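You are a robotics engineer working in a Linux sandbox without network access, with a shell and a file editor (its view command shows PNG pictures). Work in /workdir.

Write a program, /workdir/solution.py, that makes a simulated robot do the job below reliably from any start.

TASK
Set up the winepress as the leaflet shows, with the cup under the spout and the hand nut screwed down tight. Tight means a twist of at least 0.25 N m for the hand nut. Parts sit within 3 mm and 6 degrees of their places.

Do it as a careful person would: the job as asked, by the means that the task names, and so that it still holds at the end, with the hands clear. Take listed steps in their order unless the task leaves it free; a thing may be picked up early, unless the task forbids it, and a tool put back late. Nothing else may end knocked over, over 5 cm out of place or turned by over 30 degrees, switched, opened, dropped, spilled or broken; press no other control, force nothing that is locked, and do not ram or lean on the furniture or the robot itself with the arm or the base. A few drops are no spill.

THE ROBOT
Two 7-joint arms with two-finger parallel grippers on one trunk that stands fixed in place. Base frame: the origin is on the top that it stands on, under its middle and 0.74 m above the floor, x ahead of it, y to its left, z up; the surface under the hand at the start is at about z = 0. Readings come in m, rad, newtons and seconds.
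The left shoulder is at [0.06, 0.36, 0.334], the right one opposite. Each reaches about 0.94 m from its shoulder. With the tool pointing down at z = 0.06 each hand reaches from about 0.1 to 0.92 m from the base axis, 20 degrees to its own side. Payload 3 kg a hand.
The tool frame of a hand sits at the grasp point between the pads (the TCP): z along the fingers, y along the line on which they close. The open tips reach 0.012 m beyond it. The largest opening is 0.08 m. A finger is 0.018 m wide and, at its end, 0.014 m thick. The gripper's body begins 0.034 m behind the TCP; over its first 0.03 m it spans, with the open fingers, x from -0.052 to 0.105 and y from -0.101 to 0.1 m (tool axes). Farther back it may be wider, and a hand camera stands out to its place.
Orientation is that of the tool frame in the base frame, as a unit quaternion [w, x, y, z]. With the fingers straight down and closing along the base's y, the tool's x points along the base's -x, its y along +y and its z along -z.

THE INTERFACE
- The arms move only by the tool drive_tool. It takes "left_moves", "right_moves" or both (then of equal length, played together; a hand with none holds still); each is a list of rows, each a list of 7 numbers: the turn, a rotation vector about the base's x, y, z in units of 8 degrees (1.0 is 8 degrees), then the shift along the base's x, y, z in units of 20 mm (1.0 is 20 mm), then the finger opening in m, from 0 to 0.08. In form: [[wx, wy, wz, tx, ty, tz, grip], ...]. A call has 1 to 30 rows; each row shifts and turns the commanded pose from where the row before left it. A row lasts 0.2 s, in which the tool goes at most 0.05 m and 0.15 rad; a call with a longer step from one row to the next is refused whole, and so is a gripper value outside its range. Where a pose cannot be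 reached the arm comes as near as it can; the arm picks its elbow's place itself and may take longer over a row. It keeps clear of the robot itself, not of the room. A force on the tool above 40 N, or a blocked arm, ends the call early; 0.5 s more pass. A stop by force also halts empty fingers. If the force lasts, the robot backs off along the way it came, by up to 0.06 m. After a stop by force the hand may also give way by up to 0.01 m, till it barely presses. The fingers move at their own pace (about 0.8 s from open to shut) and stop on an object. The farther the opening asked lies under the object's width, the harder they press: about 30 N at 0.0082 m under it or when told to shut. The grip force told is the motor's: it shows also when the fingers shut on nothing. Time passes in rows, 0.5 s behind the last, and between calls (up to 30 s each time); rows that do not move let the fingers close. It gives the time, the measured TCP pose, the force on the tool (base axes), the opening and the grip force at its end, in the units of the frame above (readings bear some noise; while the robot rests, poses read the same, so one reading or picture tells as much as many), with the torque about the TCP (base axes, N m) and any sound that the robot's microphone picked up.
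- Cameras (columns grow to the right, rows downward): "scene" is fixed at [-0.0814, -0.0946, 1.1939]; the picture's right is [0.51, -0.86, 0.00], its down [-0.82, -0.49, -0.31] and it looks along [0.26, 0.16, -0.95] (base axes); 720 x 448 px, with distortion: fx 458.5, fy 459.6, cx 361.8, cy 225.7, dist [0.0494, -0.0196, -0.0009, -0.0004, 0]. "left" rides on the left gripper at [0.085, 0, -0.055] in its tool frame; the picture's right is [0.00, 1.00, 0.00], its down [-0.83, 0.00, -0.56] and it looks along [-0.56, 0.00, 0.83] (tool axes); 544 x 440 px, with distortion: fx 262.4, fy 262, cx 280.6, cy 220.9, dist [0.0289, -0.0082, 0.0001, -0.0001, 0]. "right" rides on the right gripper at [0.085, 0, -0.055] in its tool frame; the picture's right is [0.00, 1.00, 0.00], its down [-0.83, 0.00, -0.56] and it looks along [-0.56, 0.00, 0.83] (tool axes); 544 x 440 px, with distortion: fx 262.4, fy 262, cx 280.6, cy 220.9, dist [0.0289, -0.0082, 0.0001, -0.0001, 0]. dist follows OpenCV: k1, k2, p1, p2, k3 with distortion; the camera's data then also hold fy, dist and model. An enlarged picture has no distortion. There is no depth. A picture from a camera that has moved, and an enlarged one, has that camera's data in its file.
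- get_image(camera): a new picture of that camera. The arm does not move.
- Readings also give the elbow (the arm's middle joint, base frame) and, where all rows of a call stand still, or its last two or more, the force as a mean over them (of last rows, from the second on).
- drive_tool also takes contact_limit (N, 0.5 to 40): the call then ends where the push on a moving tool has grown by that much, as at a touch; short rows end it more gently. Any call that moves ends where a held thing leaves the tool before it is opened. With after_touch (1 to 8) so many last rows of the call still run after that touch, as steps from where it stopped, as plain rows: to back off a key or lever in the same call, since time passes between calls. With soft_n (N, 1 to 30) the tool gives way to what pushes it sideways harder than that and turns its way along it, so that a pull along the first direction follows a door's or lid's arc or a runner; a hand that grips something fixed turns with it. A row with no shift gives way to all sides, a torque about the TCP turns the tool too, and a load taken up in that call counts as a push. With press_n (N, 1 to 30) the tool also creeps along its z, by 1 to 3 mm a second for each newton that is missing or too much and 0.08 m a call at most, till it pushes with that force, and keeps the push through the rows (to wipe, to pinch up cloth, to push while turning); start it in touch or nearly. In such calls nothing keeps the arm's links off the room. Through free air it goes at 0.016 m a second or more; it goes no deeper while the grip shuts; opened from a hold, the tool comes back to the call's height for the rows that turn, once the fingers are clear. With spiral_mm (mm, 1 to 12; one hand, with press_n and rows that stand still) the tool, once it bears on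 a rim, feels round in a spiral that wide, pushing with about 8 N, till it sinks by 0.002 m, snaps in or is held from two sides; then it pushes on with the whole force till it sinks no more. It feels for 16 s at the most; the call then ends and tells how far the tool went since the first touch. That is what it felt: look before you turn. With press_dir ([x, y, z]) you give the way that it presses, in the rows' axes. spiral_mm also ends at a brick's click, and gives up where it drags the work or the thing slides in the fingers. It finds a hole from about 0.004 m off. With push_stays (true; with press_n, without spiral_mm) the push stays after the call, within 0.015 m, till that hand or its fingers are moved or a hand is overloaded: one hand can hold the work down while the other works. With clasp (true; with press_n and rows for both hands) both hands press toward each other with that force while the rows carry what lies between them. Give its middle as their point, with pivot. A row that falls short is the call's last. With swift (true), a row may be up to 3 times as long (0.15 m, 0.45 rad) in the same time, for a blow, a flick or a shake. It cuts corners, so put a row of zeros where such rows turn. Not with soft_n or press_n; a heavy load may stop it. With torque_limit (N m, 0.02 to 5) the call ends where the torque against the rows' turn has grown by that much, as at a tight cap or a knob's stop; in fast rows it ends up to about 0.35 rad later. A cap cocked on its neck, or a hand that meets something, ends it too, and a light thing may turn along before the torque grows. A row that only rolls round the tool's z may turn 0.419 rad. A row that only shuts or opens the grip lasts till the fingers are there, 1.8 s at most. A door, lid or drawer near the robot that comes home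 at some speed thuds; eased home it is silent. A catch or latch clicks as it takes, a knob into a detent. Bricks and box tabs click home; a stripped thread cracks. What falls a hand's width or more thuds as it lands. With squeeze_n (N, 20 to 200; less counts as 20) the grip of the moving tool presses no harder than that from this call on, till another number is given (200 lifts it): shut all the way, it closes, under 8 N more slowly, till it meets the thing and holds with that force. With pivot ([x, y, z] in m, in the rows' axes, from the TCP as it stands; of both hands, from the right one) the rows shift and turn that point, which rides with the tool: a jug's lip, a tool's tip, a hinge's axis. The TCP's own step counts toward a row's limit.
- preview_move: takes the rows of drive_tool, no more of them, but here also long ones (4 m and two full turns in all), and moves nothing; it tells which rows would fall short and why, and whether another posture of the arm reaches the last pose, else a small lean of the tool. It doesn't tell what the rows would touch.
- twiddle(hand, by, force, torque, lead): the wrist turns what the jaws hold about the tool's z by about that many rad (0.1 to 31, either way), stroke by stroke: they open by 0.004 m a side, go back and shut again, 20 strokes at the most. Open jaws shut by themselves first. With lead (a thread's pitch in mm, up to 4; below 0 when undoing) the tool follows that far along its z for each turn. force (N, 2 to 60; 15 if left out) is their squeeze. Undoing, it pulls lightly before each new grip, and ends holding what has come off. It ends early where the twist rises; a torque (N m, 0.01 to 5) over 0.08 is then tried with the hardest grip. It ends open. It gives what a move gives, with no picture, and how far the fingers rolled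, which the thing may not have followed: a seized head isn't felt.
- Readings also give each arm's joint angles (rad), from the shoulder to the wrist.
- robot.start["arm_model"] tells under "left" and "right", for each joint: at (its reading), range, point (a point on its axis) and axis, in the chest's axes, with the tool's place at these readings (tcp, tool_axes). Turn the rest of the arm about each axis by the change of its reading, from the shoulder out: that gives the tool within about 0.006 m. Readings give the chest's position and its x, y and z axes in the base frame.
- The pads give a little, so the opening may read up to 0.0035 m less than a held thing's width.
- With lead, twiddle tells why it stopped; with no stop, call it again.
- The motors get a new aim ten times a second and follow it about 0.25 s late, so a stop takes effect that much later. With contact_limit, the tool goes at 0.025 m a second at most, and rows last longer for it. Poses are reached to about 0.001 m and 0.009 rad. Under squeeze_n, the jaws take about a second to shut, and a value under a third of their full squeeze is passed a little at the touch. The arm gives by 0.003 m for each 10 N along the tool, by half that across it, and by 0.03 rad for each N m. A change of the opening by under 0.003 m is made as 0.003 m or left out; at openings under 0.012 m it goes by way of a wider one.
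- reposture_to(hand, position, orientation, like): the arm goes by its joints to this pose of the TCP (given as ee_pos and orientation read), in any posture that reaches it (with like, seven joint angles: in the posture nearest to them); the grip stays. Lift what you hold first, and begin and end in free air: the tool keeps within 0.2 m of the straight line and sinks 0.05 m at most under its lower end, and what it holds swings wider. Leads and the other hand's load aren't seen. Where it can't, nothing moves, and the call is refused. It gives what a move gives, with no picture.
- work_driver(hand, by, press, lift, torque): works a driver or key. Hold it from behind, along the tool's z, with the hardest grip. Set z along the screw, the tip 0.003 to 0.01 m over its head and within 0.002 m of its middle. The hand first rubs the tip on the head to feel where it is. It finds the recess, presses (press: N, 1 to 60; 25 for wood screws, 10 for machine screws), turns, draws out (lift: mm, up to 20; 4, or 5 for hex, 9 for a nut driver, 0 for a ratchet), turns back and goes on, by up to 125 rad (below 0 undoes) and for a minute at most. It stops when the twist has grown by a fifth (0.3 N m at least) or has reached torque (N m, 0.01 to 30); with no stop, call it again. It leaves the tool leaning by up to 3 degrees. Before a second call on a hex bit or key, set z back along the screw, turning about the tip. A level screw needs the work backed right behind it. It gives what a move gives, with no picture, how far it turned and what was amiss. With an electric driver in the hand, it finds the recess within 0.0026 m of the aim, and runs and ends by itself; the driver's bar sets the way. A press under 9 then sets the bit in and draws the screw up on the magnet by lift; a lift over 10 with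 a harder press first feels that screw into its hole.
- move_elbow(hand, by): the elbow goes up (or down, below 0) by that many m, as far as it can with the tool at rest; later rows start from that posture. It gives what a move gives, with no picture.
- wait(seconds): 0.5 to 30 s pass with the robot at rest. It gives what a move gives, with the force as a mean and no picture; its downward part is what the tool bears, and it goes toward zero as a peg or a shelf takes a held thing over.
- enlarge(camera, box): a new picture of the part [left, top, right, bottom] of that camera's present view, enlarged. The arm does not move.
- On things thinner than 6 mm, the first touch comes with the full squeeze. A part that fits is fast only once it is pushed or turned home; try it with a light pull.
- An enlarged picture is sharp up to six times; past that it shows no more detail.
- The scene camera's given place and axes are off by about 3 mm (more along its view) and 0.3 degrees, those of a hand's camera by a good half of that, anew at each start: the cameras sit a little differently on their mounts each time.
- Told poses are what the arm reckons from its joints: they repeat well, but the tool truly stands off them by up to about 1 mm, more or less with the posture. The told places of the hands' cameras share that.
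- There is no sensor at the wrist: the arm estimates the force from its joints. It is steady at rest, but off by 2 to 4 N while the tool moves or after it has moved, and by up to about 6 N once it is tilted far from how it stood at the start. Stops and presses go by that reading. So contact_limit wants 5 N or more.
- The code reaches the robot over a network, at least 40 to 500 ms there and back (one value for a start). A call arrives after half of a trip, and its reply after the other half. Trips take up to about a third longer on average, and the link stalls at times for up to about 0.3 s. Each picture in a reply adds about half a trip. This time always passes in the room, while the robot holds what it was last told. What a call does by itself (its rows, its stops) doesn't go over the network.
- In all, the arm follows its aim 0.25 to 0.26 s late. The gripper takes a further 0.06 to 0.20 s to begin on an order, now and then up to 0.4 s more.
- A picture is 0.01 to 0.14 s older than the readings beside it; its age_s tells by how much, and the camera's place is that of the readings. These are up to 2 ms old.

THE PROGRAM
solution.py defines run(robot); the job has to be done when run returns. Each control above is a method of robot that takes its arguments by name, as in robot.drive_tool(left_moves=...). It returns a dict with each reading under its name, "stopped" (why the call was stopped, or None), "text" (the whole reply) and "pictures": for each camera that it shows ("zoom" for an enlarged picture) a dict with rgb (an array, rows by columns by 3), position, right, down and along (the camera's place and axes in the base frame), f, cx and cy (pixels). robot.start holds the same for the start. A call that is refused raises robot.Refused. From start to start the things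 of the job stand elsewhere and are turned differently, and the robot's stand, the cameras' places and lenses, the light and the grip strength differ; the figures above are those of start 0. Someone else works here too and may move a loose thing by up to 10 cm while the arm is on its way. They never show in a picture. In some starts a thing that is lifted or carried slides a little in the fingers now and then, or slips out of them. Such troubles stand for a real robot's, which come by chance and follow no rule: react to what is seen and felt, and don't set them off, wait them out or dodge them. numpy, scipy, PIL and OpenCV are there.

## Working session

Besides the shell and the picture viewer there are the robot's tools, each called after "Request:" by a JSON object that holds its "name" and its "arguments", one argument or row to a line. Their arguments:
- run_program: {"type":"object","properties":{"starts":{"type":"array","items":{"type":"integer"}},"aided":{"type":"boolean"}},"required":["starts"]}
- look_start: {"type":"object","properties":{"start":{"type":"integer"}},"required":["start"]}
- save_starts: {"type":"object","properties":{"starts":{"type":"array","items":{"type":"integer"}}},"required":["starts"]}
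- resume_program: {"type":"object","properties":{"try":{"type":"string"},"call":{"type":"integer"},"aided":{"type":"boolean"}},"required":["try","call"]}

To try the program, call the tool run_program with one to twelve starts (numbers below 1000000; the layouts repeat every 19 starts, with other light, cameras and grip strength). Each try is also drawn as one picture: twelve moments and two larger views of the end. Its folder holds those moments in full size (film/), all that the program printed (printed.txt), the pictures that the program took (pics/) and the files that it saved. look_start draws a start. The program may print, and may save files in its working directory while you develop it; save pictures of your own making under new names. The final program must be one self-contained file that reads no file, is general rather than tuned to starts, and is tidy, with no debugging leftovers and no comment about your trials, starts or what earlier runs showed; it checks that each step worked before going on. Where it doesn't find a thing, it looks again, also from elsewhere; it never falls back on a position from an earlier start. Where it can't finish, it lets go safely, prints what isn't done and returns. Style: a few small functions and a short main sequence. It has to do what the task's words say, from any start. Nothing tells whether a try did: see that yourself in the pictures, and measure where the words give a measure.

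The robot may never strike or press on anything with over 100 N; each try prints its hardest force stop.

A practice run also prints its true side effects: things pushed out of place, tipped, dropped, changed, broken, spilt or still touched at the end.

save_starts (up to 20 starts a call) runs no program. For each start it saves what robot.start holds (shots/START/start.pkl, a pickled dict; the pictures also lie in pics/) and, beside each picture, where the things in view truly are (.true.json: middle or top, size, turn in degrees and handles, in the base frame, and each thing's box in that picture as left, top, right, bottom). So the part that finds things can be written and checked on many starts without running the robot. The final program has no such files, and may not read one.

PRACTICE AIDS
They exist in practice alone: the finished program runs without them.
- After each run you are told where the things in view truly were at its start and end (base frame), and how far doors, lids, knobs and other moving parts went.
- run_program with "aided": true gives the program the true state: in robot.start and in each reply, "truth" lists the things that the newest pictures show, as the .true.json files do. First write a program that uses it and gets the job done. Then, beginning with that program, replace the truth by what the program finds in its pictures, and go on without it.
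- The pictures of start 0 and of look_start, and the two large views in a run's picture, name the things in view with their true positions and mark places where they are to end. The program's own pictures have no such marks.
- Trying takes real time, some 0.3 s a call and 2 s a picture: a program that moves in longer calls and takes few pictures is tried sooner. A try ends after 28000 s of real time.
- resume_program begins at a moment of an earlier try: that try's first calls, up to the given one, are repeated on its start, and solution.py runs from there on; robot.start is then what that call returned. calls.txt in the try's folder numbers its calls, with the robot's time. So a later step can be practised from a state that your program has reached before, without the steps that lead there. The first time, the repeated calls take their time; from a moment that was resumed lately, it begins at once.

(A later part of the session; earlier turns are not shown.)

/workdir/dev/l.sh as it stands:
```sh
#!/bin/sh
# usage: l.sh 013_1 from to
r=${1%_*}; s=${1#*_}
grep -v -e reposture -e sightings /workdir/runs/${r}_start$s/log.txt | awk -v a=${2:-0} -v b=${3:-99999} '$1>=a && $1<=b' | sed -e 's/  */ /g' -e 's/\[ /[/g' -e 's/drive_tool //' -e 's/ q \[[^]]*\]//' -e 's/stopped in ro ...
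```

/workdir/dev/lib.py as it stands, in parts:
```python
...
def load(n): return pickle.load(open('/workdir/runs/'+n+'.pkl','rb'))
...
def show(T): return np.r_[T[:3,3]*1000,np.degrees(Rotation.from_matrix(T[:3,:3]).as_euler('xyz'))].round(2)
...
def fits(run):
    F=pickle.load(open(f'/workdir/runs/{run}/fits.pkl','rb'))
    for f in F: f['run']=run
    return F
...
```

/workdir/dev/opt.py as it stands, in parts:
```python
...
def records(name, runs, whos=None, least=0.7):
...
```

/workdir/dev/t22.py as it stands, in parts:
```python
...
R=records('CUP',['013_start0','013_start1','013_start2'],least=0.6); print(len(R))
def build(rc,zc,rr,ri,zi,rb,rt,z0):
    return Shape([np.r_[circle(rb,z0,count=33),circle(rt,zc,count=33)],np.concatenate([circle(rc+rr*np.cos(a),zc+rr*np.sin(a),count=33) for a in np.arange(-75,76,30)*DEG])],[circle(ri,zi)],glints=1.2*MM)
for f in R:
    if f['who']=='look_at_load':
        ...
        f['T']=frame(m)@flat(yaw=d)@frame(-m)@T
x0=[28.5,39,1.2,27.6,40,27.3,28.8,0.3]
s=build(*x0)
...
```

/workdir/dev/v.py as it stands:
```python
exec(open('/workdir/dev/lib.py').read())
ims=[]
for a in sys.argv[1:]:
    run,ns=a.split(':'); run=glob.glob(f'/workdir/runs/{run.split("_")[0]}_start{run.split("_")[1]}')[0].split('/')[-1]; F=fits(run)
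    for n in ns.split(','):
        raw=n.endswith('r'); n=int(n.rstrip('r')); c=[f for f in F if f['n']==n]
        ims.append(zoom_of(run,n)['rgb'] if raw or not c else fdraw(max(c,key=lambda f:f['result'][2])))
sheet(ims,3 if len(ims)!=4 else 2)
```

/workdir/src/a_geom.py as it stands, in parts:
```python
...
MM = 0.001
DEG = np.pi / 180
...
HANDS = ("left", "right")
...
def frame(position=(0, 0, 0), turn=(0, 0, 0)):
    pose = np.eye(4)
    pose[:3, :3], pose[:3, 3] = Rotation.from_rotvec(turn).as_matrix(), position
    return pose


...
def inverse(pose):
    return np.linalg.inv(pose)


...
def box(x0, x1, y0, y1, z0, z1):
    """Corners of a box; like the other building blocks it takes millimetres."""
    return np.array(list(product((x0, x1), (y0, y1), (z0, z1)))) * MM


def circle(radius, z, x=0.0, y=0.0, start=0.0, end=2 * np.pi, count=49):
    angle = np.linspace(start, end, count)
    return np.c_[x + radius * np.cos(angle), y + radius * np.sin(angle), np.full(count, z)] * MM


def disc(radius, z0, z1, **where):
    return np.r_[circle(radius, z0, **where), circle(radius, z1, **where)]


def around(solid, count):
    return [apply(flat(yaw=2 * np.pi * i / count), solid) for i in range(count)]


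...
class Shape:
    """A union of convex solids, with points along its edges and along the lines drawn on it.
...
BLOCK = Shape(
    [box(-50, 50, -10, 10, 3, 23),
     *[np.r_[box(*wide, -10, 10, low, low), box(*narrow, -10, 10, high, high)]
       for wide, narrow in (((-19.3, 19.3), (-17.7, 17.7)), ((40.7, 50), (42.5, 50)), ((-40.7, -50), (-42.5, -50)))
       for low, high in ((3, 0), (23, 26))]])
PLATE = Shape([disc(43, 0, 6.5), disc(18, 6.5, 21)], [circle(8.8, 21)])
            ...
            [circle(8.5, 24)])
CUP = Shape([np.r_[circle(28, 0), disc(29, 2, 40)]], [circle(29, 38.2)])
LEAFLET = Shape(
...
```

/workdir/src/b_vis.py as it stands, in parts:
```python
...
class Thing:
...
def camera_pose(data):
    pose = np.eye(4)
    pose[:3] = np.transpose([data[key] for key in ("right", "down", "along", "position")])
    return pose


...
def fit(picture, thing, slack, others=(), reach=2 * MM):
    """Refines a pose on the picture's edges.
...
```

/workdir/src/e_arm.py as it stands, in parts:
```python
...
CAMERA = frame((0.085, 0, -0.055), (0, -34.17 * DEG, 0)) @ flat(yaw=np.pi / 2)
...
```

View /workdir/my/m.png

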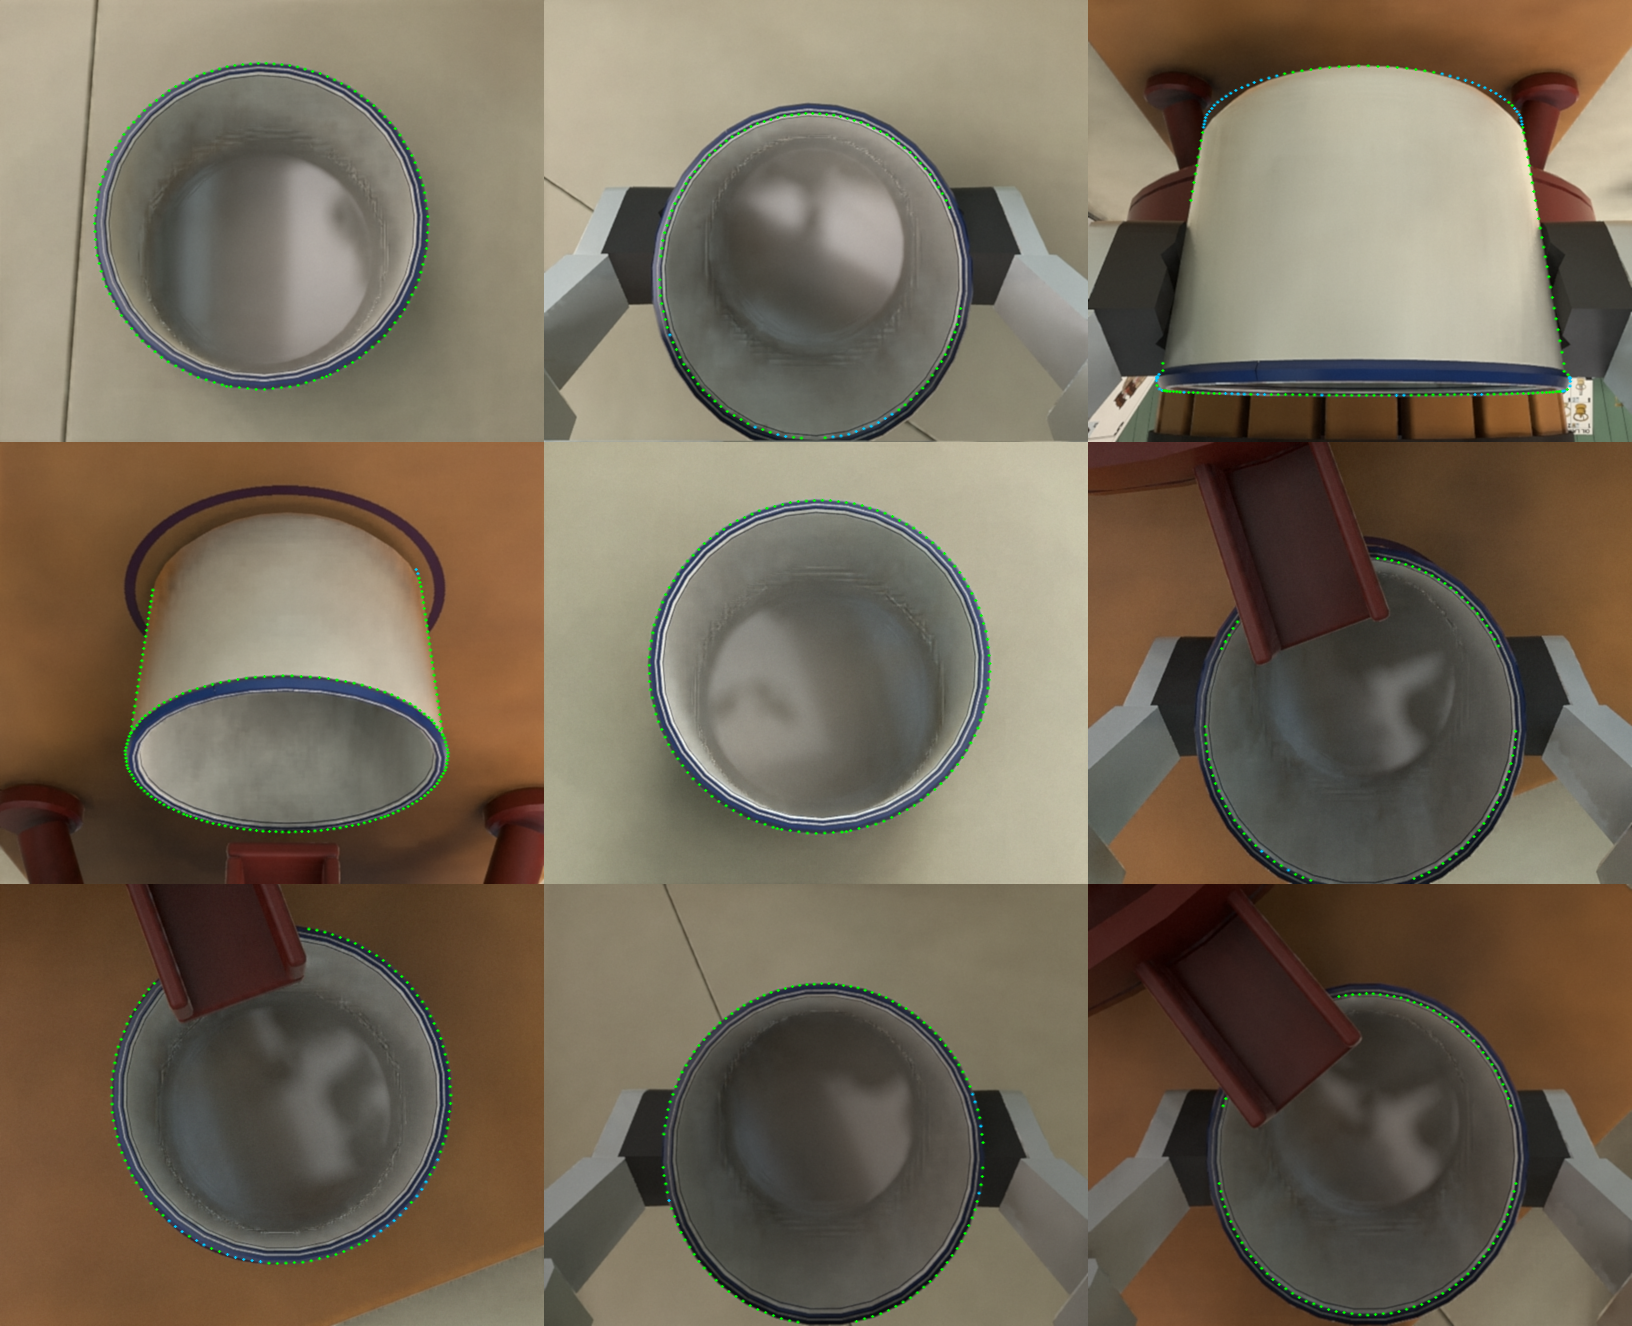

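```bash
cd /workdir; export OMP_NUM_THREADS=1 OPENBLAS_NUM_THREADS=1
python - <<'E'
p='dev/t22.py'; s=open(p).read()
a=s.index('def build'); b=s.index('for f in R:')
s=s[:a]+'''def arc(r,z,rr,angles): return np.concatenate([circle(r+rr*np.cos(a*DEG),z+rr*np.sin(a*DEG),count=33) for a in angles])
def build(rc,zc,rr,ri,rb,rt,rf):
    return Shape([np.r_[arc(rb-rf,rf,rf,(-90,-60,-30,0)),circle(rt,zc,count=33)],arc(rc,zc,rr,range(-75,76,30))],[circle(ri,zc+rr)],glints=1.2*MM)
'''+s[b:]
s=s.replace("x0=[28.5,39,1.2,27.6,40,27.3,28.8,0.3]","x0=[28.5,39,1.2,27.7,28.4,29,3]")
open(p,'w').write(s)
E
timeout 560 python dev/t22.py
```

```text
28
0.4 [28.5 38.6  1.2 27.7 28.  29.   3. ] 0.83
0.4 [28.5 38.6  1.2 27.7 28.  29.   3.4] 0.8334
0.2 [28.5 38.6  1.2 27.5 28.2 29.2  3.4] 0.8539
0.2 [28.5 38.4  1.2 27.5 28.4 29.2  3.6] 0.8586
013_start0 47 scan 0.66 0.74 [644.59  67.89  -0.26   0.03   0.02   0.1 ] [-2.6  0.1  0.5]
013_start0 60 pick 0.95 1.0 [643.59  68.1   -0.84  -0.05  -0.     0.76] [-1.6 -0.1  1.1]
013_start0 65 look_at_load 0.88 0.96 [ -19.54   25.04   -1.67  -90.28   -0.18 -135.1 ] 
013_start0 69 look_at_load 0.9 0.96 [ -18.86   25.7    -1.95  -90.58   -0.14 -135.32] 
013_start0 79 look_at_load 0.89 0.96 [ -21.67   22.24   -1.67  -89.77    0.68 -132.73] 
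013_start0 90 pick 0.78 0.79 [ 641.11 -150.48    0.07   -0.02    0.06    0.1 ] [-0.1  2.5  0.1]
013_start0 95 look_at_load 0.64 0.6 [  8.26  31.35  -2.19 -89.82   0.05 154.96] 
013_start0 99 look_at_load 0.77 0.78 [  9.54  29.22   1.32 -89.85   0.06 155.06] 
013_start0 102 look_at_load 0.89 0.92 [  9.11  28.51   1.25 -89.95   0.19 155.  ] 
013_start0 105 look_at_load 0.9 0.9 [  8.64  28.1    1.59 -89.91   0.07 154.82] 
013_start0 113 check_seat 0.83 0.89 [395.45 -96.08  12.27   0.15   0.03  -0.01] [-1.5 -1.9 -0.1]
013_start0 118 pick 0.9 0.92 [395.94 -97.66  11.32  -0.01  -0.01   0.14] [-1.9 -0.3  0.9]
013_start1 74 scan 0.75 0.89 [ 524.48 -304.16   -0.63   -0.02   -0.03    0.07] [-0.5  0.2  0.9]
013_start1 80 pick 0.97 1.0 [ 523.36 -304.89    0.35   -0.01    0.01    0.36] [ 0.6  0.9 -0.1]
013_start1 85 look_at_load 0.95 0.99 [ -18.5    22.41    0.13  -89.95    0.16 -135.08] 
013_start1 91 look_at_load 0.94 0.98 [ -20.81   19.82    0.04  -90.09    0.05 -134.69] 
013_start1 94 look_at_load 0.9 0.94 [ -21.07   19.6     0.11  -90.38   -0.04 -134.76] 
013_start1 97 look_at_load 0.9 0.97 [ -20.96   19.9     0.17  -90.4     0.08 -134.72] 
013_start1 100 look_at_load 0.88 0.93 [ -20.88   19.62    0.25  -90.23    0.27 -134.71] 
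013_start1 107 check_seat 0.9 0.89 [395.81 -97.89  12.45  -0.     0.01  -0.26] [ 0.2  0.9 -0.2]
013_start2 48 scan 0.8 0.86 [629.26 -41.94  -0.28   0.07  -0.02   0.14] [-2.3  4.   0.5]
013_start2 61 pick 0.97 1.0 [626.12 -38.87   0.13  -0.    -0.02   0.47] [0.9 0.9 0.1]
013_start2 66 look_at_load 0.93 0.97 [ -18.     23.01   -0.11  -89.44   -0.67 -134.71] 
013_start2 70 look_at_load 0.9 0.92 [ -17.88   22.83   -0.13  -89.71   -0.2  -134.51] 
013_start2 73 look_at_load 0.91 0.96 [ -18.16   23.08   -0.36  -89.81   -0.2  -134.68] 
013_start2 76 look_at_load 0.91 0.95 [ -17.81   22.7    -0.58  -89.9    -0.43 -134.66] 
013_start2 79 look_at_load 0.91 0.97 [ -17.67   22.9    -0.49  -89.92   -0.42 -134.54] 
013_start2 87 check_seat 0.94 0.98 [395.78 -97.4   12.14  -0.05   0.02   0.14] [0.2 1.4 0.1]
```

View /workdir/my/m.png

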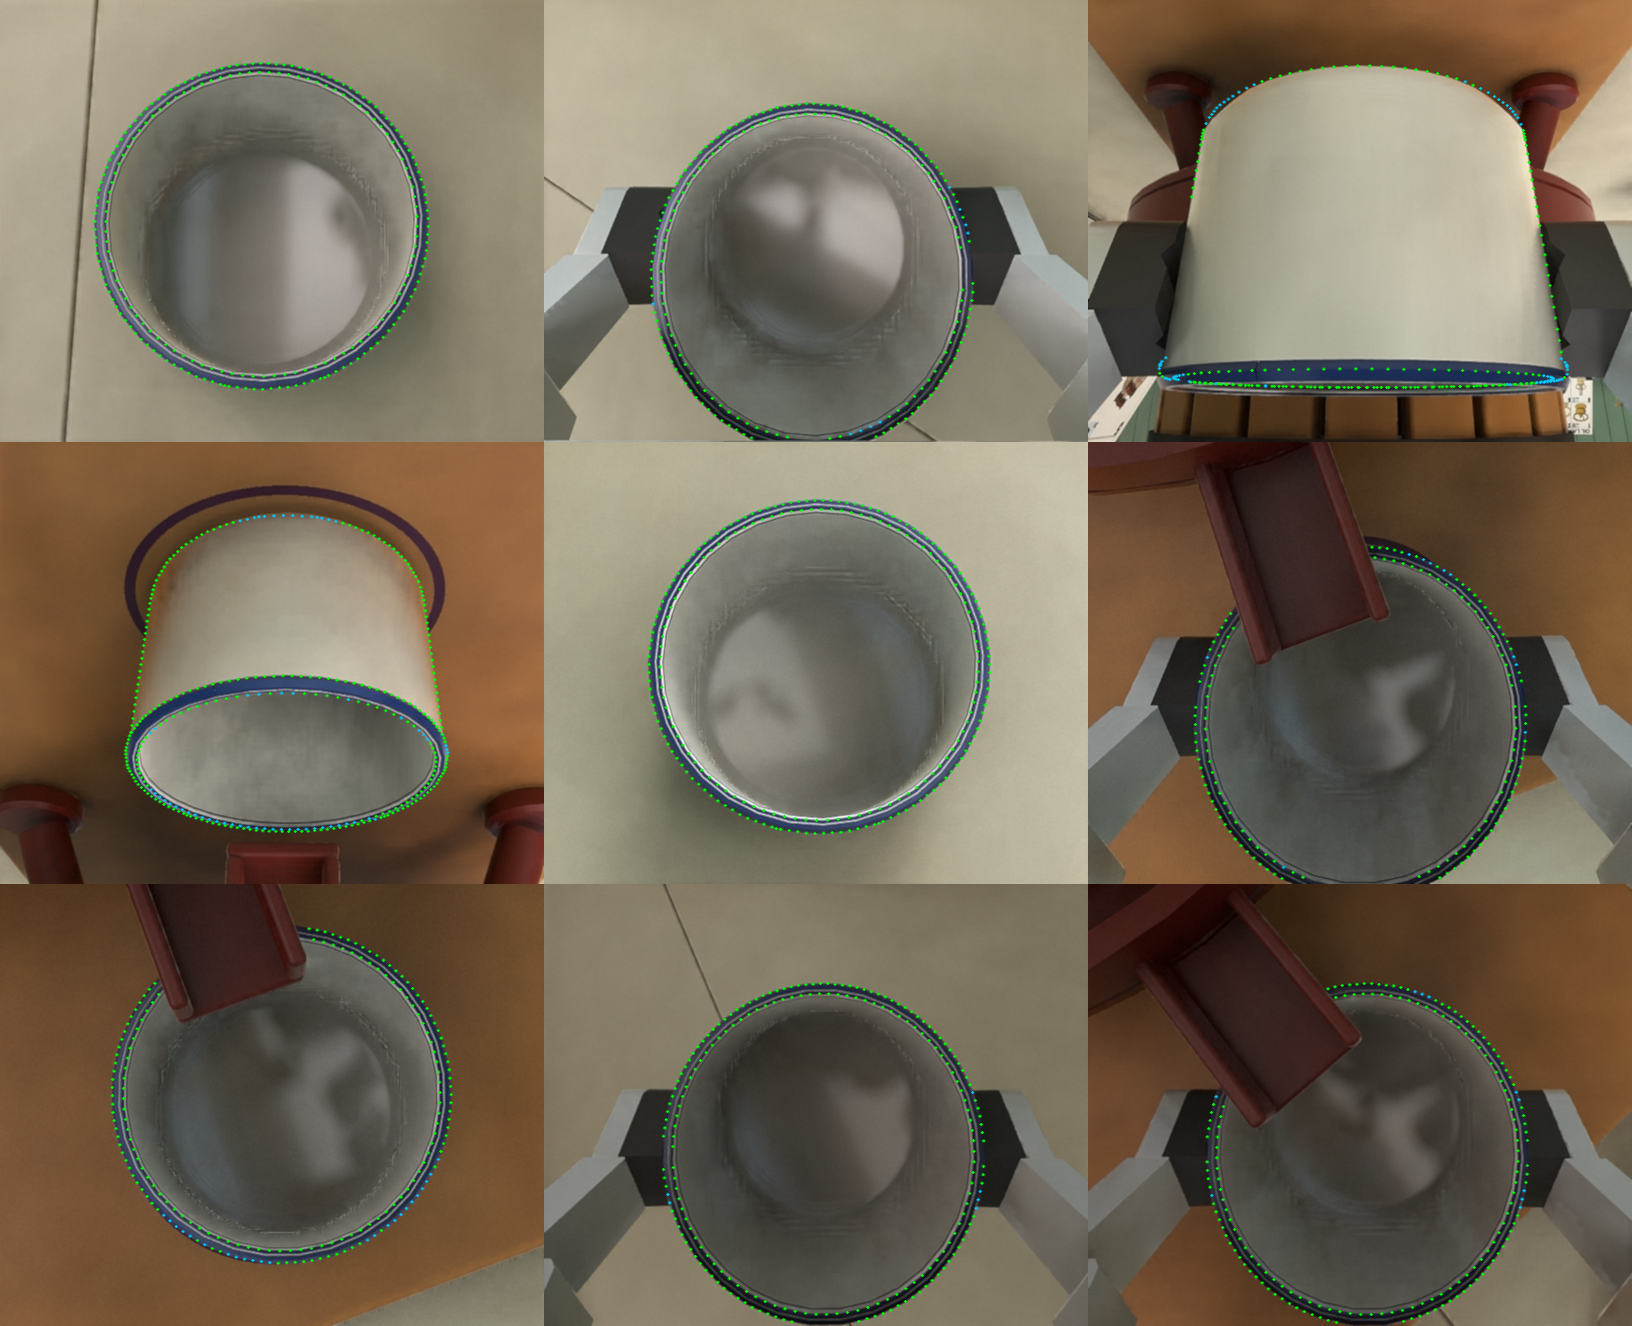

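```bash
cd /workdir; export OMP_NUM_THREADS=1 OPENBLAS_NUM_THREADS=1
python - <<'E'
p='src/a_geom.py'; s=open(p).read()
s=s.replace('''def around(solid, count):''','''def rounded(radius, z, fillet, angles):
    """Rings along a rounded rim; the angles, in degrees, rise from the level."""
    return np.concatenate([circle(radius + fillet * np.cos(angle * DEG), z + fillet * np.sin(angle * DEG), count=33)
                           for angle in angles])


def around(solid, count):''')
s=s.replace('''CUP = Shape([np.r_[circle(28, 0), disc(29, 2, 40)]], [circle(29, 38.2)])''','''CUP = Shape([np.r_[rounded(25, 3.5, 3.5, range(-90, 1, 30)), circle(29.1, 38.6, count=33)],
             rounded(28.5, 38.6, 1.2, range(-75, 76, 30))], [circle(27.5, 39.8)], glints=1.2 * MM)''')
s=s.replace('''    [box(-50, 50, -10, 10, 3, 23),''','''    [box(-50, 50, -10, 10, 4, 22),''').replace("for low, high in ((3, 0), (23, 26))]","for low, high in ((4, 0), (22, 26))]").replace("((-19.3, 19.3), (-17.7, 17.7))","((-19.5, 19.5), (-17.6, 17.6))").replace("40.7, 50","40.7, 50")
open(p,'w').write(s)
E
grep -n -i "twiddle\|rolled\|twist" runs/008_start0/printed.txt | sed -e "s/'right_[a-z_ ]*: [^']*', //g" | cut -c1-600; cat runs/008_start0/calls.txt | tail -12
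cat > dev/t23.py <<'E'
exec(open('dev/opt.py').read())
for run in ('013_start1','013_start2'):
    R=records('BLOCK',[run],['look_at_load','check_seat'],least=0.3)
    for f in R:
        out=[]
        for rot in (8,0.5):
            sl=f['slack'] if f['who']!='look_at_load' else [5*MM,5*MM,1*MM,.7*DEG,.7*DEG,rot*DEG]
            t=fit(f['p'],Thing(BLOCK,f['T']),sl,f['o']); out.append(t)
        print(run[-1],f['n'],f['who'][-4:],show(f['T']).round(1),'%.2f'%f['result'][2],'->',show(out[0].pose).round(1),'%.2f'%out[0].score)
E
python dev/t23.py | sed 's/  */ /g'
```

```text
22:    ['t: 355.0', 'fingers rolled: 6.283', 'strokes: 4']
24:    ['t: 386.0', 'fingers rolled: 6.283', 'strokes: 4']
26:    ['t: 454.7', 'fingers rolled: 18.5', 'strokes: 7']
190 311.6 s drive_tool
191 312.0 s get_image
192 313.8 s drive_tool
193 314.2 s get_image
194 316.0 s drive_tool
195 316.4 s get_image
196 355.0 s twiddle
197 355.4 s get_image
198 386.0 s twiddle
199 386.4 s get_image
200 454.7 s twiddle
201 455.1 s get_image
1 181 load [ 49.5 25.8 -0.4 -90.1 0.9 -179.4] 0.86 -> [ 49.6 25.4 -0.4 -90.2 0.9 179.9] 0.83
1 184 load [ 46.5 28.6 -0.7 -90.1 0.6 -175.8] 0.82 -> [ 46.7 28.3 -0.7 -90.1 0.6 -175.9] 0.84
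1 186 load [ 46.9 27.9 -0.7 -90.1 0.4 -175.8] 0.80 -> [ 47.1 27.6 -0.7 -90.1 0.4 -176. ] 0.84
1 194 load [ 47.8 28.7 -0.6 -90.1 0.4 -175.6] 0.85 -> [ 48.1 28.3 -0.6 -90.2 0.4 -176. ] 0.86
1 208 load [ 49.8 25.9 -0.8 -90.2 0.5 -179. ] 0.86 -> [ 50.2 25.5 -0.8 -90.2 0.5 -179.4] 0.82
1 214 load [ 57. 15.8 -0.1 -90.2 0.3 172.7] 0.44 -> [ 56.4 16.6 0.2 -90.2 -0.2 173.4] 0.47
1 220 load [ 49.8 26.2 -0.4 -90.1 0.4 -179. ] 0.91 -> [ 50.2 25.7 -0.4 -90.1 0.4 -179.4] 0.86
1 237 load [ 50.2 25.6 1.3 -89.9 -0.2 -179.3] 0.77 -> [ 50.4 25.2 1.3 -89.9 -0.2 -179.9] 0.83
1 241 load [ 50.7 25.4 0.8 -90. -0.2 -179.7] 0.81 -> [ 50.5 25.4 0.7 -89.9 -0.3 -180. ] 0.79
1 243 load [ 50. 27.2 0.8 -89.9 -0.2 -177.6] 0.76 -> [ 50.3 26.6 0.7 -89.9 -0.2 -178.5] 0.83
1 246 load [ 49.7 27.6 0.7 -89.8 -0.2 -177.6] 0.78 -> [ 50. 26.9 0.7 -89.8 -0.1 -178.5] 0.82
1 249 load [ 50.1 27.1 0.4 -89.8 -0.2 -177.5] 0.78 -> [ 50.4 26.4 0.3 -89.7 -0.1 -178.5] 0.83
1 256 seat [ 395.8 79.6 152.8 0.8 -0.2 -179.9] 0.94 -> [ 395.8 79.7 152.8 0.7 -0.4 -179.9] 0.95
1 266 load [ 50.2 26.4 0.5 -90. 0.4 -178.4] 0.85 -> [ 50. 26.2 0.5 -90. 0.4 -179. ] 0.90
1 272 load [ 49.2 26.4 0.6 -90. 0.3 -178.9] 0.91 -> [ 49.4 26.2 0.6 -89.9 0.3 -178.9] 0.93
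1 274 load [ 48.9 26.4 0.6 -89.8 0.3 -178.8] 0.83 -> [ 49. 26.4 0.6 -89.8 0.4 -178.7] 0.92
1 277 load [ 49.1 26.2 0.6 -89.8 0.3 -178.8] 0.83 -> [ 49.2 26.1 0.6 -89.7 0.4 -178.7] 0.90
1 280 load [ 49.3 26.4 0.5 -89.7 0.3 -178.8] 0.86 -> [ 49.4 26.3 0.5 -89.6 0.4 -178.8] 0.89
1 286 seat [396.2 19.5 152.7 1.1 -0.5 -0.2] 0.97 -> [396.2 19.5 152.7 1.1 -0.6 -0.2] 0.91
1 298 load [ 23.7 33.7 -0.6 -89.9 0. -159.2] 0.91 -> [ 23.8 33.5 -0.7 -89.7 0. -159.6] 0.92
1 303 load [ 21.5 33.1 0.3 -89.7 0. -159.6] 0.88 -> [ 21.5 33.1 0.3 -89.6 0. -159.6] 0.90
1 305 load [ 21.6 33.3 0.6 -89.7 -0. -159.4] 0.95 -> [ 21.7 33.2 0.6 -89.7 -0.1 -159.6] 0.96
1 308 load [ 21.5 33. 0.5 -89.6 -0.2 -159.5] 0.95 -> [ 21.6 32.9 0.5 -89.6 -0.2 -159.7] 0.98
1 314 seat [364.7 48.8 172.1 -0. 0.3 -89.8] 0.92 -> [364.6 48.7 172.2 -0.1 0.1 -89.8] 0.90
1 324 load [ 2.6 37.2 0.6 -90. 0. -135. ] 0.93 -> [ 2.7 37.2 0.6 -90. 0. -135.2] 0.93
1 328 load [ 3.4 37.6 1. -89.9 0.2 -135.1] 0.84 -> [ 3.4 37.6 1.1 -90. 0.2 -135.3] 0.84
1 330 load [ 3. 37.9 1.1 -90. 0.2 -135. ] 0.90 -> [ 3.1 37.9 1.1 -90. 0.2 -135.4] 0.90
1 333 load [ 3.1 37.8 1.2 -90. 0.3 -135. ] 0.93 -> [ 3.3 37.8 1.2 -90.1 0.3 -135.4] 0.90
1 336 load [ 2.9 37.9 1. -90.1 0.2 -135.1] 0.91 -> [ 3. 37.8 1. -90.1 0.2 -135.3] 0.90
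1 342 seat [425.9 48.7 171.7 0.2 -0. 89.6] 0.92 -> [425.8 48.7 171.8 0.3 -0. 89.6] 0.92
2 161 load [ 49.3 26.3 0.8 -89.9 -0.1 -178.9] 0.90 -> [ 49.1 26. 0.8 -89.9 -0.1 -179.7] 0.80
2 164 load [ 49. 26.3 0.4 -90. -0.2 -179. ] 0.81 -> [ 49.3 26. 0.4 -90. -0.2 -179. ] 0.89
2 166 load [ 49.6 26. 0.1 -90. -0.1 -179.3] 0.75 -> [ 50.1 25.4 0.1 -90. 0. -179.7] 0.82
2 169 load [ 49.3 25.8 -0. -90. -0.1 -179.2] 0.76 -> [ 49.9 25.1 -0.1 -89.9 -0. -179.6] 0.80
2 176 load [ 49.8 26.8 -0.1 -90. -0.1 -178.8] 0.84 -> [ 50. 26.4 -0.1 -89.9 -0.1 -179.3] 0.83
2 189 load [ 49.6 25.1 -0.1 -90. -0.3 -179.3] 0.86 -> [ 50. 24.7 -0.1 -90.1 -0.3 -179.7] 0.89
2 193 load [ 46.8 30.5 -0.1 -90. -0.3 -174.9] 0.65 -> [ 46.6 30.3 -0.1 -90. -0.2 -175.4] 0.69
2 195 load [ 48.4 30. -0.3 -90. -0.5 -173.5] 0.78 -> [ 48.8 29.6 -0.3 -90. -0.5 -173.9] 0.82
2 198 load [ 48.1 30. -0. -89.9 -0.3 -173.8] 0.74 -> [ 48.5 29.5 -0. -89.9 -0.3 -174.2] 0.74
2 201 load [ 48.7 29.9 -0.2 -89.9 -0.2 -173.8] 0.70 -> [ 49.1 29.5 -0.2 -89.9 -0.3 -174.2] 0.77
2 209 seat [394.8 20.1 154.1 -0.9 0.3 179.4] 0.85 -> [395. 20.2 154.6 -1. 0.6 179.4] 0.85
2 221 load [ 50.1 26. -0.5 -90. 0.1 -179.2] 0.87 -> [ 50.4 25.6 -0.5 -90. 0.1 -179.8] 0.90
2 227 load [ 47.3 29.3 1.6 -89.8 -0. -177. ] 0.71 -> [ 47.4 28.8 1.7 -89.8 0.1 -177.6] 0.69
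2 229 load [ 49.6 29. 1.8 -89.9 -0.1 -175.7] 0.82 -> [ 49.7 28.8 1.8 -90. -0.1 -175.7] 0.90
2 232 load [ 49.4 28.9 1.6 -90. -0.2 -175.7] 0.83 -> [ 49.6 28.7 1.6 -90.1 -0.1 -175.8] 0.90
2 242 load [ 47. 32.8 1.8 -90.1 0. -171.2] 0.89 -> [ 47.5 32.3 1.8 -90.1 0. -171.6] 0.91
2 255 load [ 49.6 25.3 0.9 -89.9 -0.8 -178.9] 0.86 -> [ 49.5 24.9 1. -90. -0.9 -179.6] 0.99
2 261 load [ 52.3 21.4 -0.6 -90. -0.5 177.8] 0.61 -> [ 49.5 24.9 -1.5 -90.1 -0.8 -179.2] 0.84
2 263 load [ 49.6 25. -1.5 -90.1 -0.7 -179.5] 0.76 -> [ 49.8 24.7 -1.6 -90. -0.9 -179.6] 0.80
2 266 load [ 49.3 25.1 -1.4 -90. -0.7 -179.3] 0.76 -> [ 49.6 24.8 -1.5 -89.9 -0.8 -179.5] 0.86
2 269 load [ 49.4 25.3 -1.6 -89.9 -0.8 -179.4] 0.79 -> [ 49.6 25. -1.7 -89.8 -0.8 -179.5] 0.84
2 276 seat [ 395.3 77.7 153.6 0.7 -0.1 -179.7] 0.93 -> [ 395.1 77.5 153.6 1.2 -0.5 -179.7] 0.89
2 287 load [ 23.5 33.7 0.2 -90. 0.2 -159.2] 0.89 -> [ 23.6 33.5 0.2 -90. 0.2 -159.6] 0.94
2 293 load [ 26.1 34.1 0.2 -89.9 0.2 -160.1] 0.85 -> [ 26.2 34. 0.2 -89.9 0.2 -160.2] 0.86
2 295 load [ 26. 34.2 -0.3 -89.9 0.1 -160. ] 0.90 -> [ 26.1 34. -0.4 -89.8 0.1 -160.2] 0.91
2 298 load [ 26. 34.5 -0.2 -89.9 0.1 -159.9] 0.92 -> [ 26.2 34.3 -0.2 -89.8 0.2 -160.2] 0.93
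2 304 seat [425.3 49.2 171.7 -0.2 0. 90.1] 0.89 -> [425.3 49.2 171.9 -0.3 0.2 90.1] 0.90
2 326 load [ -9.9 38.7 0.6 -90. 0.2 -116.9] 0.95 -> [ -9.9 38.8 0.7 -90.2 0.2 -117. ] 0.93
2 342 load [ 3.7 37.6 0.4 -89.9 0.1 -135.1] 0.92 -> [ 3.8 37.6 0.4 -89.9 0.1 -135.3] 0.87
2 346 load [ 3.7 38.1 0.7 -90. 0.3 -135.4] 0.83 -> [ 3.7 38.1 0.7 -90. 0.3 -135.6] 0.84
2 348 load [ 4.1 37.6 1. -90. 0.2 -134.9] 0.88 -> [ 4.2 37.6 1. -90.1 0.2 -135.2] 0.87
2 351 load [ 4. 37.8 0.7 -90.1 0.3 -135.2] 0.88 -> [ 4.1 37.8 0.7 -90.2 0.3 -135.5] 0.87
2 357 seat [366.2 49.8 171.9 0. -0.3 90.1] 0.89 -> [366.2 49.8 172. 0.1 -0.2 90.1] 0.88
```

```bash
cd /workdir; export OMP_NUM_THREADS=1 OPENBLAS_NUM_THREADS=1; dev/l.sh 013_1 180 222 200; python dev/v.py 013_1:214r,214,194 013_2:193,261,242; grep -n "rolled" -B1 runs/008_start0/printed.txt | tail -2 | cut -c1-1500;  sed -n 25,26p runs/008_start0/printed.txt | cut -c1-200; grep -n "twist" runs/008_start0/printed.txt | cut -c1-300
```

```text
180 . l 4x[0. 0. 60.] g0 [190.2 -141.3 85.1 179.8 0.1 -61.6] w19.6 F [0.1 0.9 -1.6] 
181 fit load BLOCK 0.86 [49.5 25.8 -0.4 -90.1 0.9 -179.4] moved [-0.4 0.8 -0.5] 
181 fit load BLOCK 0.86 [49.5 25.8 -0.4 -90.1 0.9 -179.4] moved [-0.4 -0.7 -0.5] 
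181 load [49.5 0.4 25.8 179.9 0.6 179.1] truth-est [0.7 1.1 0.9] yaw -61.0 tilt 0
181 > place left lower blocks
184 fit load BLOCK 0.82 [46.5 28.6 -0.7 -90.1 0.6 -175.8] moved [-2.1 2.8 -0.3] 
184 fit load BLOCK 0.64 [50.1 27.9 -0.6 -90.1 0.9 177.9] moved [1.6 -2.4 -0.2] 
184 load [46.5 0.7 28.6 179.9 4.2 179.4] truth-est [1. 1.5 0.6] yaw -1.0 tilt 3
185 . l 5x[1.13 -0.06 -91.43] g0 [346.2 20.4 202.6 -179.9 -4.4 -0.6] w19.6 F [0.8 0.1 1.8] 
186 fit load BLOCK 0.80 [46.9 27.9 -0.7 -90.1 0.4 -175.8] moved [0.4 -0.7 0.1] 
186 fit load BLOCK 0.80 [46.9 27.9 -0.7 -90.1 0.4 -175.8] moved [0.4 -2.2 0.1] 
186 load [46.9 0.7 27.9 179.9 4.2 179.6] truth-est [1. 0.7 -0.4] yaw 0.0 tilt 1
187 fit press PRESS 0.77 [394.9 49. 0.6 0. -0. -90. ] moved [-0.1 0.2 0.5] 
188 . l 2x[-0.23 -0.21 -26.17] g0 [346.5 20.3 181.4 -179.9 -4.4 -0.6] w19.6 F [2.6 1.5 2.4] STOP touch
189 . l 1x[-0.53 -0.11 -4.97] g0 [346.5 20.2 181.5 179.9 -4.2 -0.2] w19.6 F [-0.4 0.5 0.7] STOP touch
189 ! place the block stopped 3 mm above its seat
189 > recover
190 . l 5x[0. 0. 80.] g0 [346. 20.5 261.1 179.8 -4.2 -0.2] w19.6 F [-0.1 0.9 -1.2] 
190 > set_down left
194 fit load BLOCK 0.69 [46.2 28.9 -0.6 -90.1 0.4 -177. ] moved [-1. 1. 0.] 
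194 fit load BLOCK 0.85 [47.8 28.7 -0.6 -90.1 0.4 -175.6] moved [1. -2.2 0.1] 
194 load [47.8 0.6 28.7 179.9 4.4 179.6] truth-est [0.6 0.8 0.7] yaw -60.0 tilt 1
195 . l 2x[-0.52 0.79 -39.41] g0 [366. -206.7 45.1 180. -4.3 -60.5] w19.6 F [1.6 -0.2 0.9] 
196 . l 2x[-0.12 0.39 -22.71] g0 [365.6 -206. 25. 179.9 -4.6 -60.1] w19.6 F [0.3 -0.7 1.6] STOP touch
197 . l 1x[0.28 -0.31 -2.61] g0 [365.7 -206.3 25. 179.9 -4.6 -60.5] w19.6 F [0.5 2.1 5.7] 
198 . l 1x[0 0 0] g32 [365.5 -206.3 24.9 179.9 -4.6 -60.5] w31.5 F [0.6 0.9 1.9] 
199 . l 4x[-2.63 4.93 69.78] g32 [363.3 -201. 91.6 179.9 -4.6 -60.5] w31.5 F [0.8 -0.3 0.9] 
199 > pick left 2.00
200 . l 1x[0 0 0] g44 [363.5 -201.2 92.4 179.9 -4.6 -60.5] w44.5 F [0.3 -0.1 0.8] 
203 fit pick BLOCK 0.91 [390.1 -250.5 -0.1 -0. -0. 119.9] moved [0.1 -0.5 -0.1] truth-est [-0.1 1.5 0.1] yaw -60.0 tilt 0
204 . l 2x[0.07 -0.14 -24.7 ] g44 [365. -206.8 70.2 -179.7 0. -60.1] w44.5 F [1.3 -0.2 1.8] 
205 . l 3x[0.17 -0.34 -45.3 ] g44 [365.3 -206.8 24.9 -179.7 0. -60.1] w44.5 F [0.6 0.6 1.5] 
206 . l 1x[0 0 0] g0 [365.8 -207.3 25. 179.8 -0.3 -60. ] w19.6 F [0.3 -0.2 2.3] 
207 . l 3x[0. 0. 60.] g0 [365.3 -206.6 85.1 179.8 -0.3 -60.2] w19.6 F [1. 0.7 0.1] 
208 fit load BLOCK 0.86 [49.8 25.9 -0.8 -90.2 0.5 -179. ] moved [0.1 0.9 -0.9] 
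208 fit load BLOCK 0.86 [49.8 25.9 -0.8 -90.2 0.5 -179. ] moved [0.1 -0.6 -0.9] 
208 load [49.8 0.8 25.9 179.8 1. 179.5] truth-est [0.6 0.5 0.6] yaw -60.0 tilt 0
208 > place left lower blocks
214 fit load BLOCK 0.37 [48.9 26.4 -0.9 -90.2 0.5 -178.6] moved [-0.9 0.5 -0. ] 
214 fit load BLOCK 0.44 [57. 15.8 -0.1 -90.2 0.3 172.7] moved [-0.7 0.5 0.8] 
214 ! load the block does not show in the hand
214 ! place the block does not show in the hand
214 > recover
215 . l 5x[0. 0. 80.] g0 [445. 17.9 374.7 -180. -1.1 179.4] w19.6 F [0. -0.7 -0.9] 
215 > set_down left
220 fit load BLOCK 0.91 [49.8 26.2 -0.4 -90.1 0.4 -179. ] moved [-0. 0.2 0.4] 
220 fit load BLOCK 0.91 [49.8 26.2 -0.4 -90.1 0.4 -179. ] moved [-0. -1.3 0.4] 
220 load [49.8 0.4 26.2 179.9 1. 179.6] truth-est [0.8 0.8 0.6] yaw -60.0 tilt 1
221 . l 3x[-0.29 -0.25 -40.36] g0 [266. -206.1 44.8 179.7 -1.1 -60.5] w19.6 F [0.9 0.8 2.6] 
222 . l 2x[-0.39 0.05 -22.06] g0 [266. -206. 25. -179.8 -1.2 -60.5] w19.6 F [0.5 -0.2 2.5] STOP touch
25-   TRUTH hand nut [0.395, 0.05, 0.245] 116.0 0 [0.233, 0.257]
26:    ['t: 454.7', 'right_ee_pos: [0.3948, 0.0501, 0.2423]', 'right_orientation: [-0.002, 0.377, 0.926, -0.003]', 'right_contact_force: [2.0, -1.2, -0.4]', 'right_mean force: [1.93, -1.41, -0.3]', 'right_ft_torque: [0.32, 0.22, 0.05]', 'right_grip_width: 0.0746', 'right_finger_force: 0.0', 'right_joint angles: [0.463, 0.066, 0.426, 2.239, -0.033, 0.846, 1.682]', 'fingers rolled: 18.5', 'strokes: 7']
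   TRUTH hand nut [0.395, 0.05, 0.245] 116.0 0 [0.233, 0.257]
    ['t: 454.7', 'right_ee_pos: [0.3948, 0.0501, 0.2423]', 'right_orientation: [-0.002, 0.377, 0.926, -0.003]', 'right_contact_force: [2.0, -1.2, -0.4]', 'right_mean force: [1.93, -1.41, -0.3]', 'righ
```

View /workdir/my/m.png

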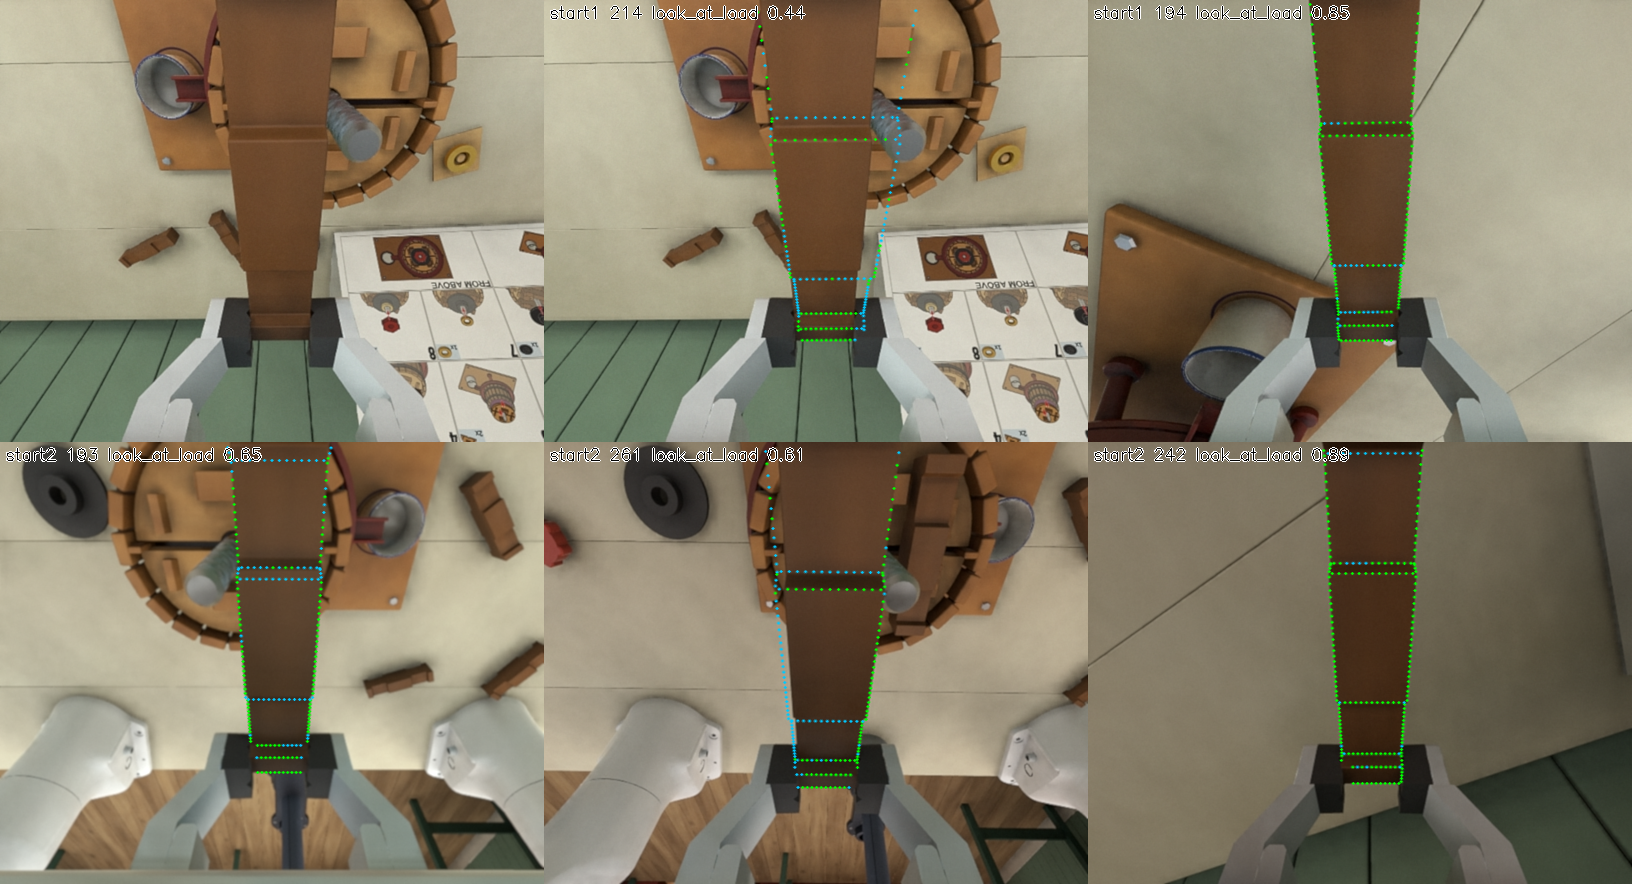

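```bash
cd /workdir; export OMP_NUM_THREADS=1 OPENBLAS_NUM_THREADS=1; cat > dev/t24.py <<'E'
exec(open('dev/lib.py').read())
seen=set()
for f in fits('013_start1'):
    if f['who']=='look_at_load' and f['n'] not in seen and 175<f['n']<285:
        seen.add(f['n']); print(f['n'],show(frame(turn=(np.pi/2,0,0))@f['pose']))
import os
for s in sorted(map(int,os.listdir('shots')))[:8]:
    st=pickle.load(open(f'shots/{s}/start.pkl','rb'))
    for h in HANDS:
        T=frame(st[h+'_ee_pos'],Rotation.from_quat(np.roll(st[h+'_orientation'],-1)).as_rotvec())
        print(s,h,show(inverse(CAMERA)@inverse(T)@camera_pose(st['pictures'][h])))
E
python dev/t24.py | sed 's/  */ /g'; grep -n "^ 21[0-4]" runs/013_start1/log.txt | cut -c1-200; sed -n 210,216p runs/013_start1/calls.txt
```

```text
181 [ 84.44 1.19 -53.31 -34.27 0.07 90.02]
184 [ 82.91 1.1 -53.32 -34.31 0.03 89.96]
186 [ 83.33 1.02 -53.82 -34.41 0.15 90.07]
194 [ 84.27 1.11 -53.27 -34.34 -0.03 90.11]
208 [ 84.54 1.17 -53.29 -34.31 0.11 89.93]
214 [ 83.84 -1.57 -53.21 -34.32 -0.03 90.05]
220 [ 84.59 0.82 -53.06 -34.32 0.06 90.05]
237 [ 87.24 -1.5 -56.18 -34.3 0.15 89.99]
241 [ 87.67 -0.75 -56.17 -34.25 0.07 90.13]
243 [ 87.67 -0.75 -56.07 -34.24 0.07 90.12]
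246 [ 87.26 -0.9 -55.89 -34.14 0.17 90.05]
249 [ 87.91 -0.43 -56.14 -34.32 0.06 90.07]
266 [ 87.49 -0.02 -56.16 -34.23 0. 90. ]
272 [ 86.59 -0.13 -56.05 -34.22 0.03 90.09]
274 [ 86.44 -0.23 -55.95 -34.32 0.08 90.11]
277 [ 86.65 -0.33 -56.14 -34.31 0.06 90.08]
280 [ 86.74 -0.23 -55.94 -34.31 0.07 90.1 ]
0 left [-0.5 1.69 0.54 0.02 0.02 0.07]
0 right [ 0.9 0.34 -0.86 -0.01 0.03 0.04]
1 left [-1.23 -0.16 -0.83 -0.05 -0.09 0.06]
1 right [ 0.2 0.56 -0.14 -0.1 -0.01 0.04]
2 left [-1.4 -0.36 -0.36 -0.07 -0.07 -0.03]
2 right [-0.03 0.69 -0.13 -0.06 -0.12 0.04]
3 left [-1. 1.44 0.01 -0.07 -0. -0.03]
3 right [ 0.7 0.67 -0.63 -0.01 -0.04 0.02]
4 left [ 1.1 0.39 -0.22 -0.12 0.04 0. ]
4 right [-0.1 -0.08 -0.42 -0.11 0.01 -0.05]
5 left [ 0.2 -0.94 -0.76 -0.05 0.02 -0.05]
5 right [-0.4 0.34 -0.5 -0.07 -0.03 -0.04]
6 left [ 0.33 1.19 0.2 0.04 0.02 -0.04]
6 right [ 0.7 -0.11 -0.56 0.07 -0.06 -0.07]
7 left [ 1.4 -0.33 -0.59 -0.01 0.06 -0.1 ]
7 right [-0.96 -0.91 -0.65 -0.09 0.08 -0.05]
244: 210  336.0    . l reposture_to  [208.2 184.  758.8 175.3   1.9  61.9] w19.6 F [ 0.2 -0.4  0.3] q [ 0.86 -0.6   0.01  1.45  0.    2.2  -1.2 ] 
245: 211  338.1    . l reposture_to  [ 375.1   35.4  560.8 -180.     2.   120.6] w19.6 F [1.  0.1 1.5] q [ 0.77 -0.32  0.02  1.83  0.02  1.59 -0.25] 
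246: 212  340.3    . l reposture_to  [445.1  17.7 293.9 179.9  -1.1 179.5] w19.6 F [0.3 0.5 1. ] q [ 0.63 -0.04  0.09  2.22  0.02  0.98  0.7 ] 
247: 214  341.5     fit look_at_load BLOCK 0.37 [  48.9   26.4   -0.9  -90.2    0.5 -178.6] moved [-0.9  0.5 -0. ] 
248: 214  341.5     fit look_at_load BLOCK 0.44 [ 57.   15.8  -0.1 -90.2   0.3 172.7] moved [-0.7  0.5  0.8] 
249: 214  341.5     ! look_at_load the block does not show in the hand
250: 214  341.5    ! place the block does not show in the hand
251: 214  341.5   > recover
210 336.0 s reposture_to
211 338.1 s reposture_to
212 340.3 s reposture_to
213 341.5 s wait
214 341.6 s enlarge
215 345.8 s drive_tool
216 349.1 s reposture_to
```

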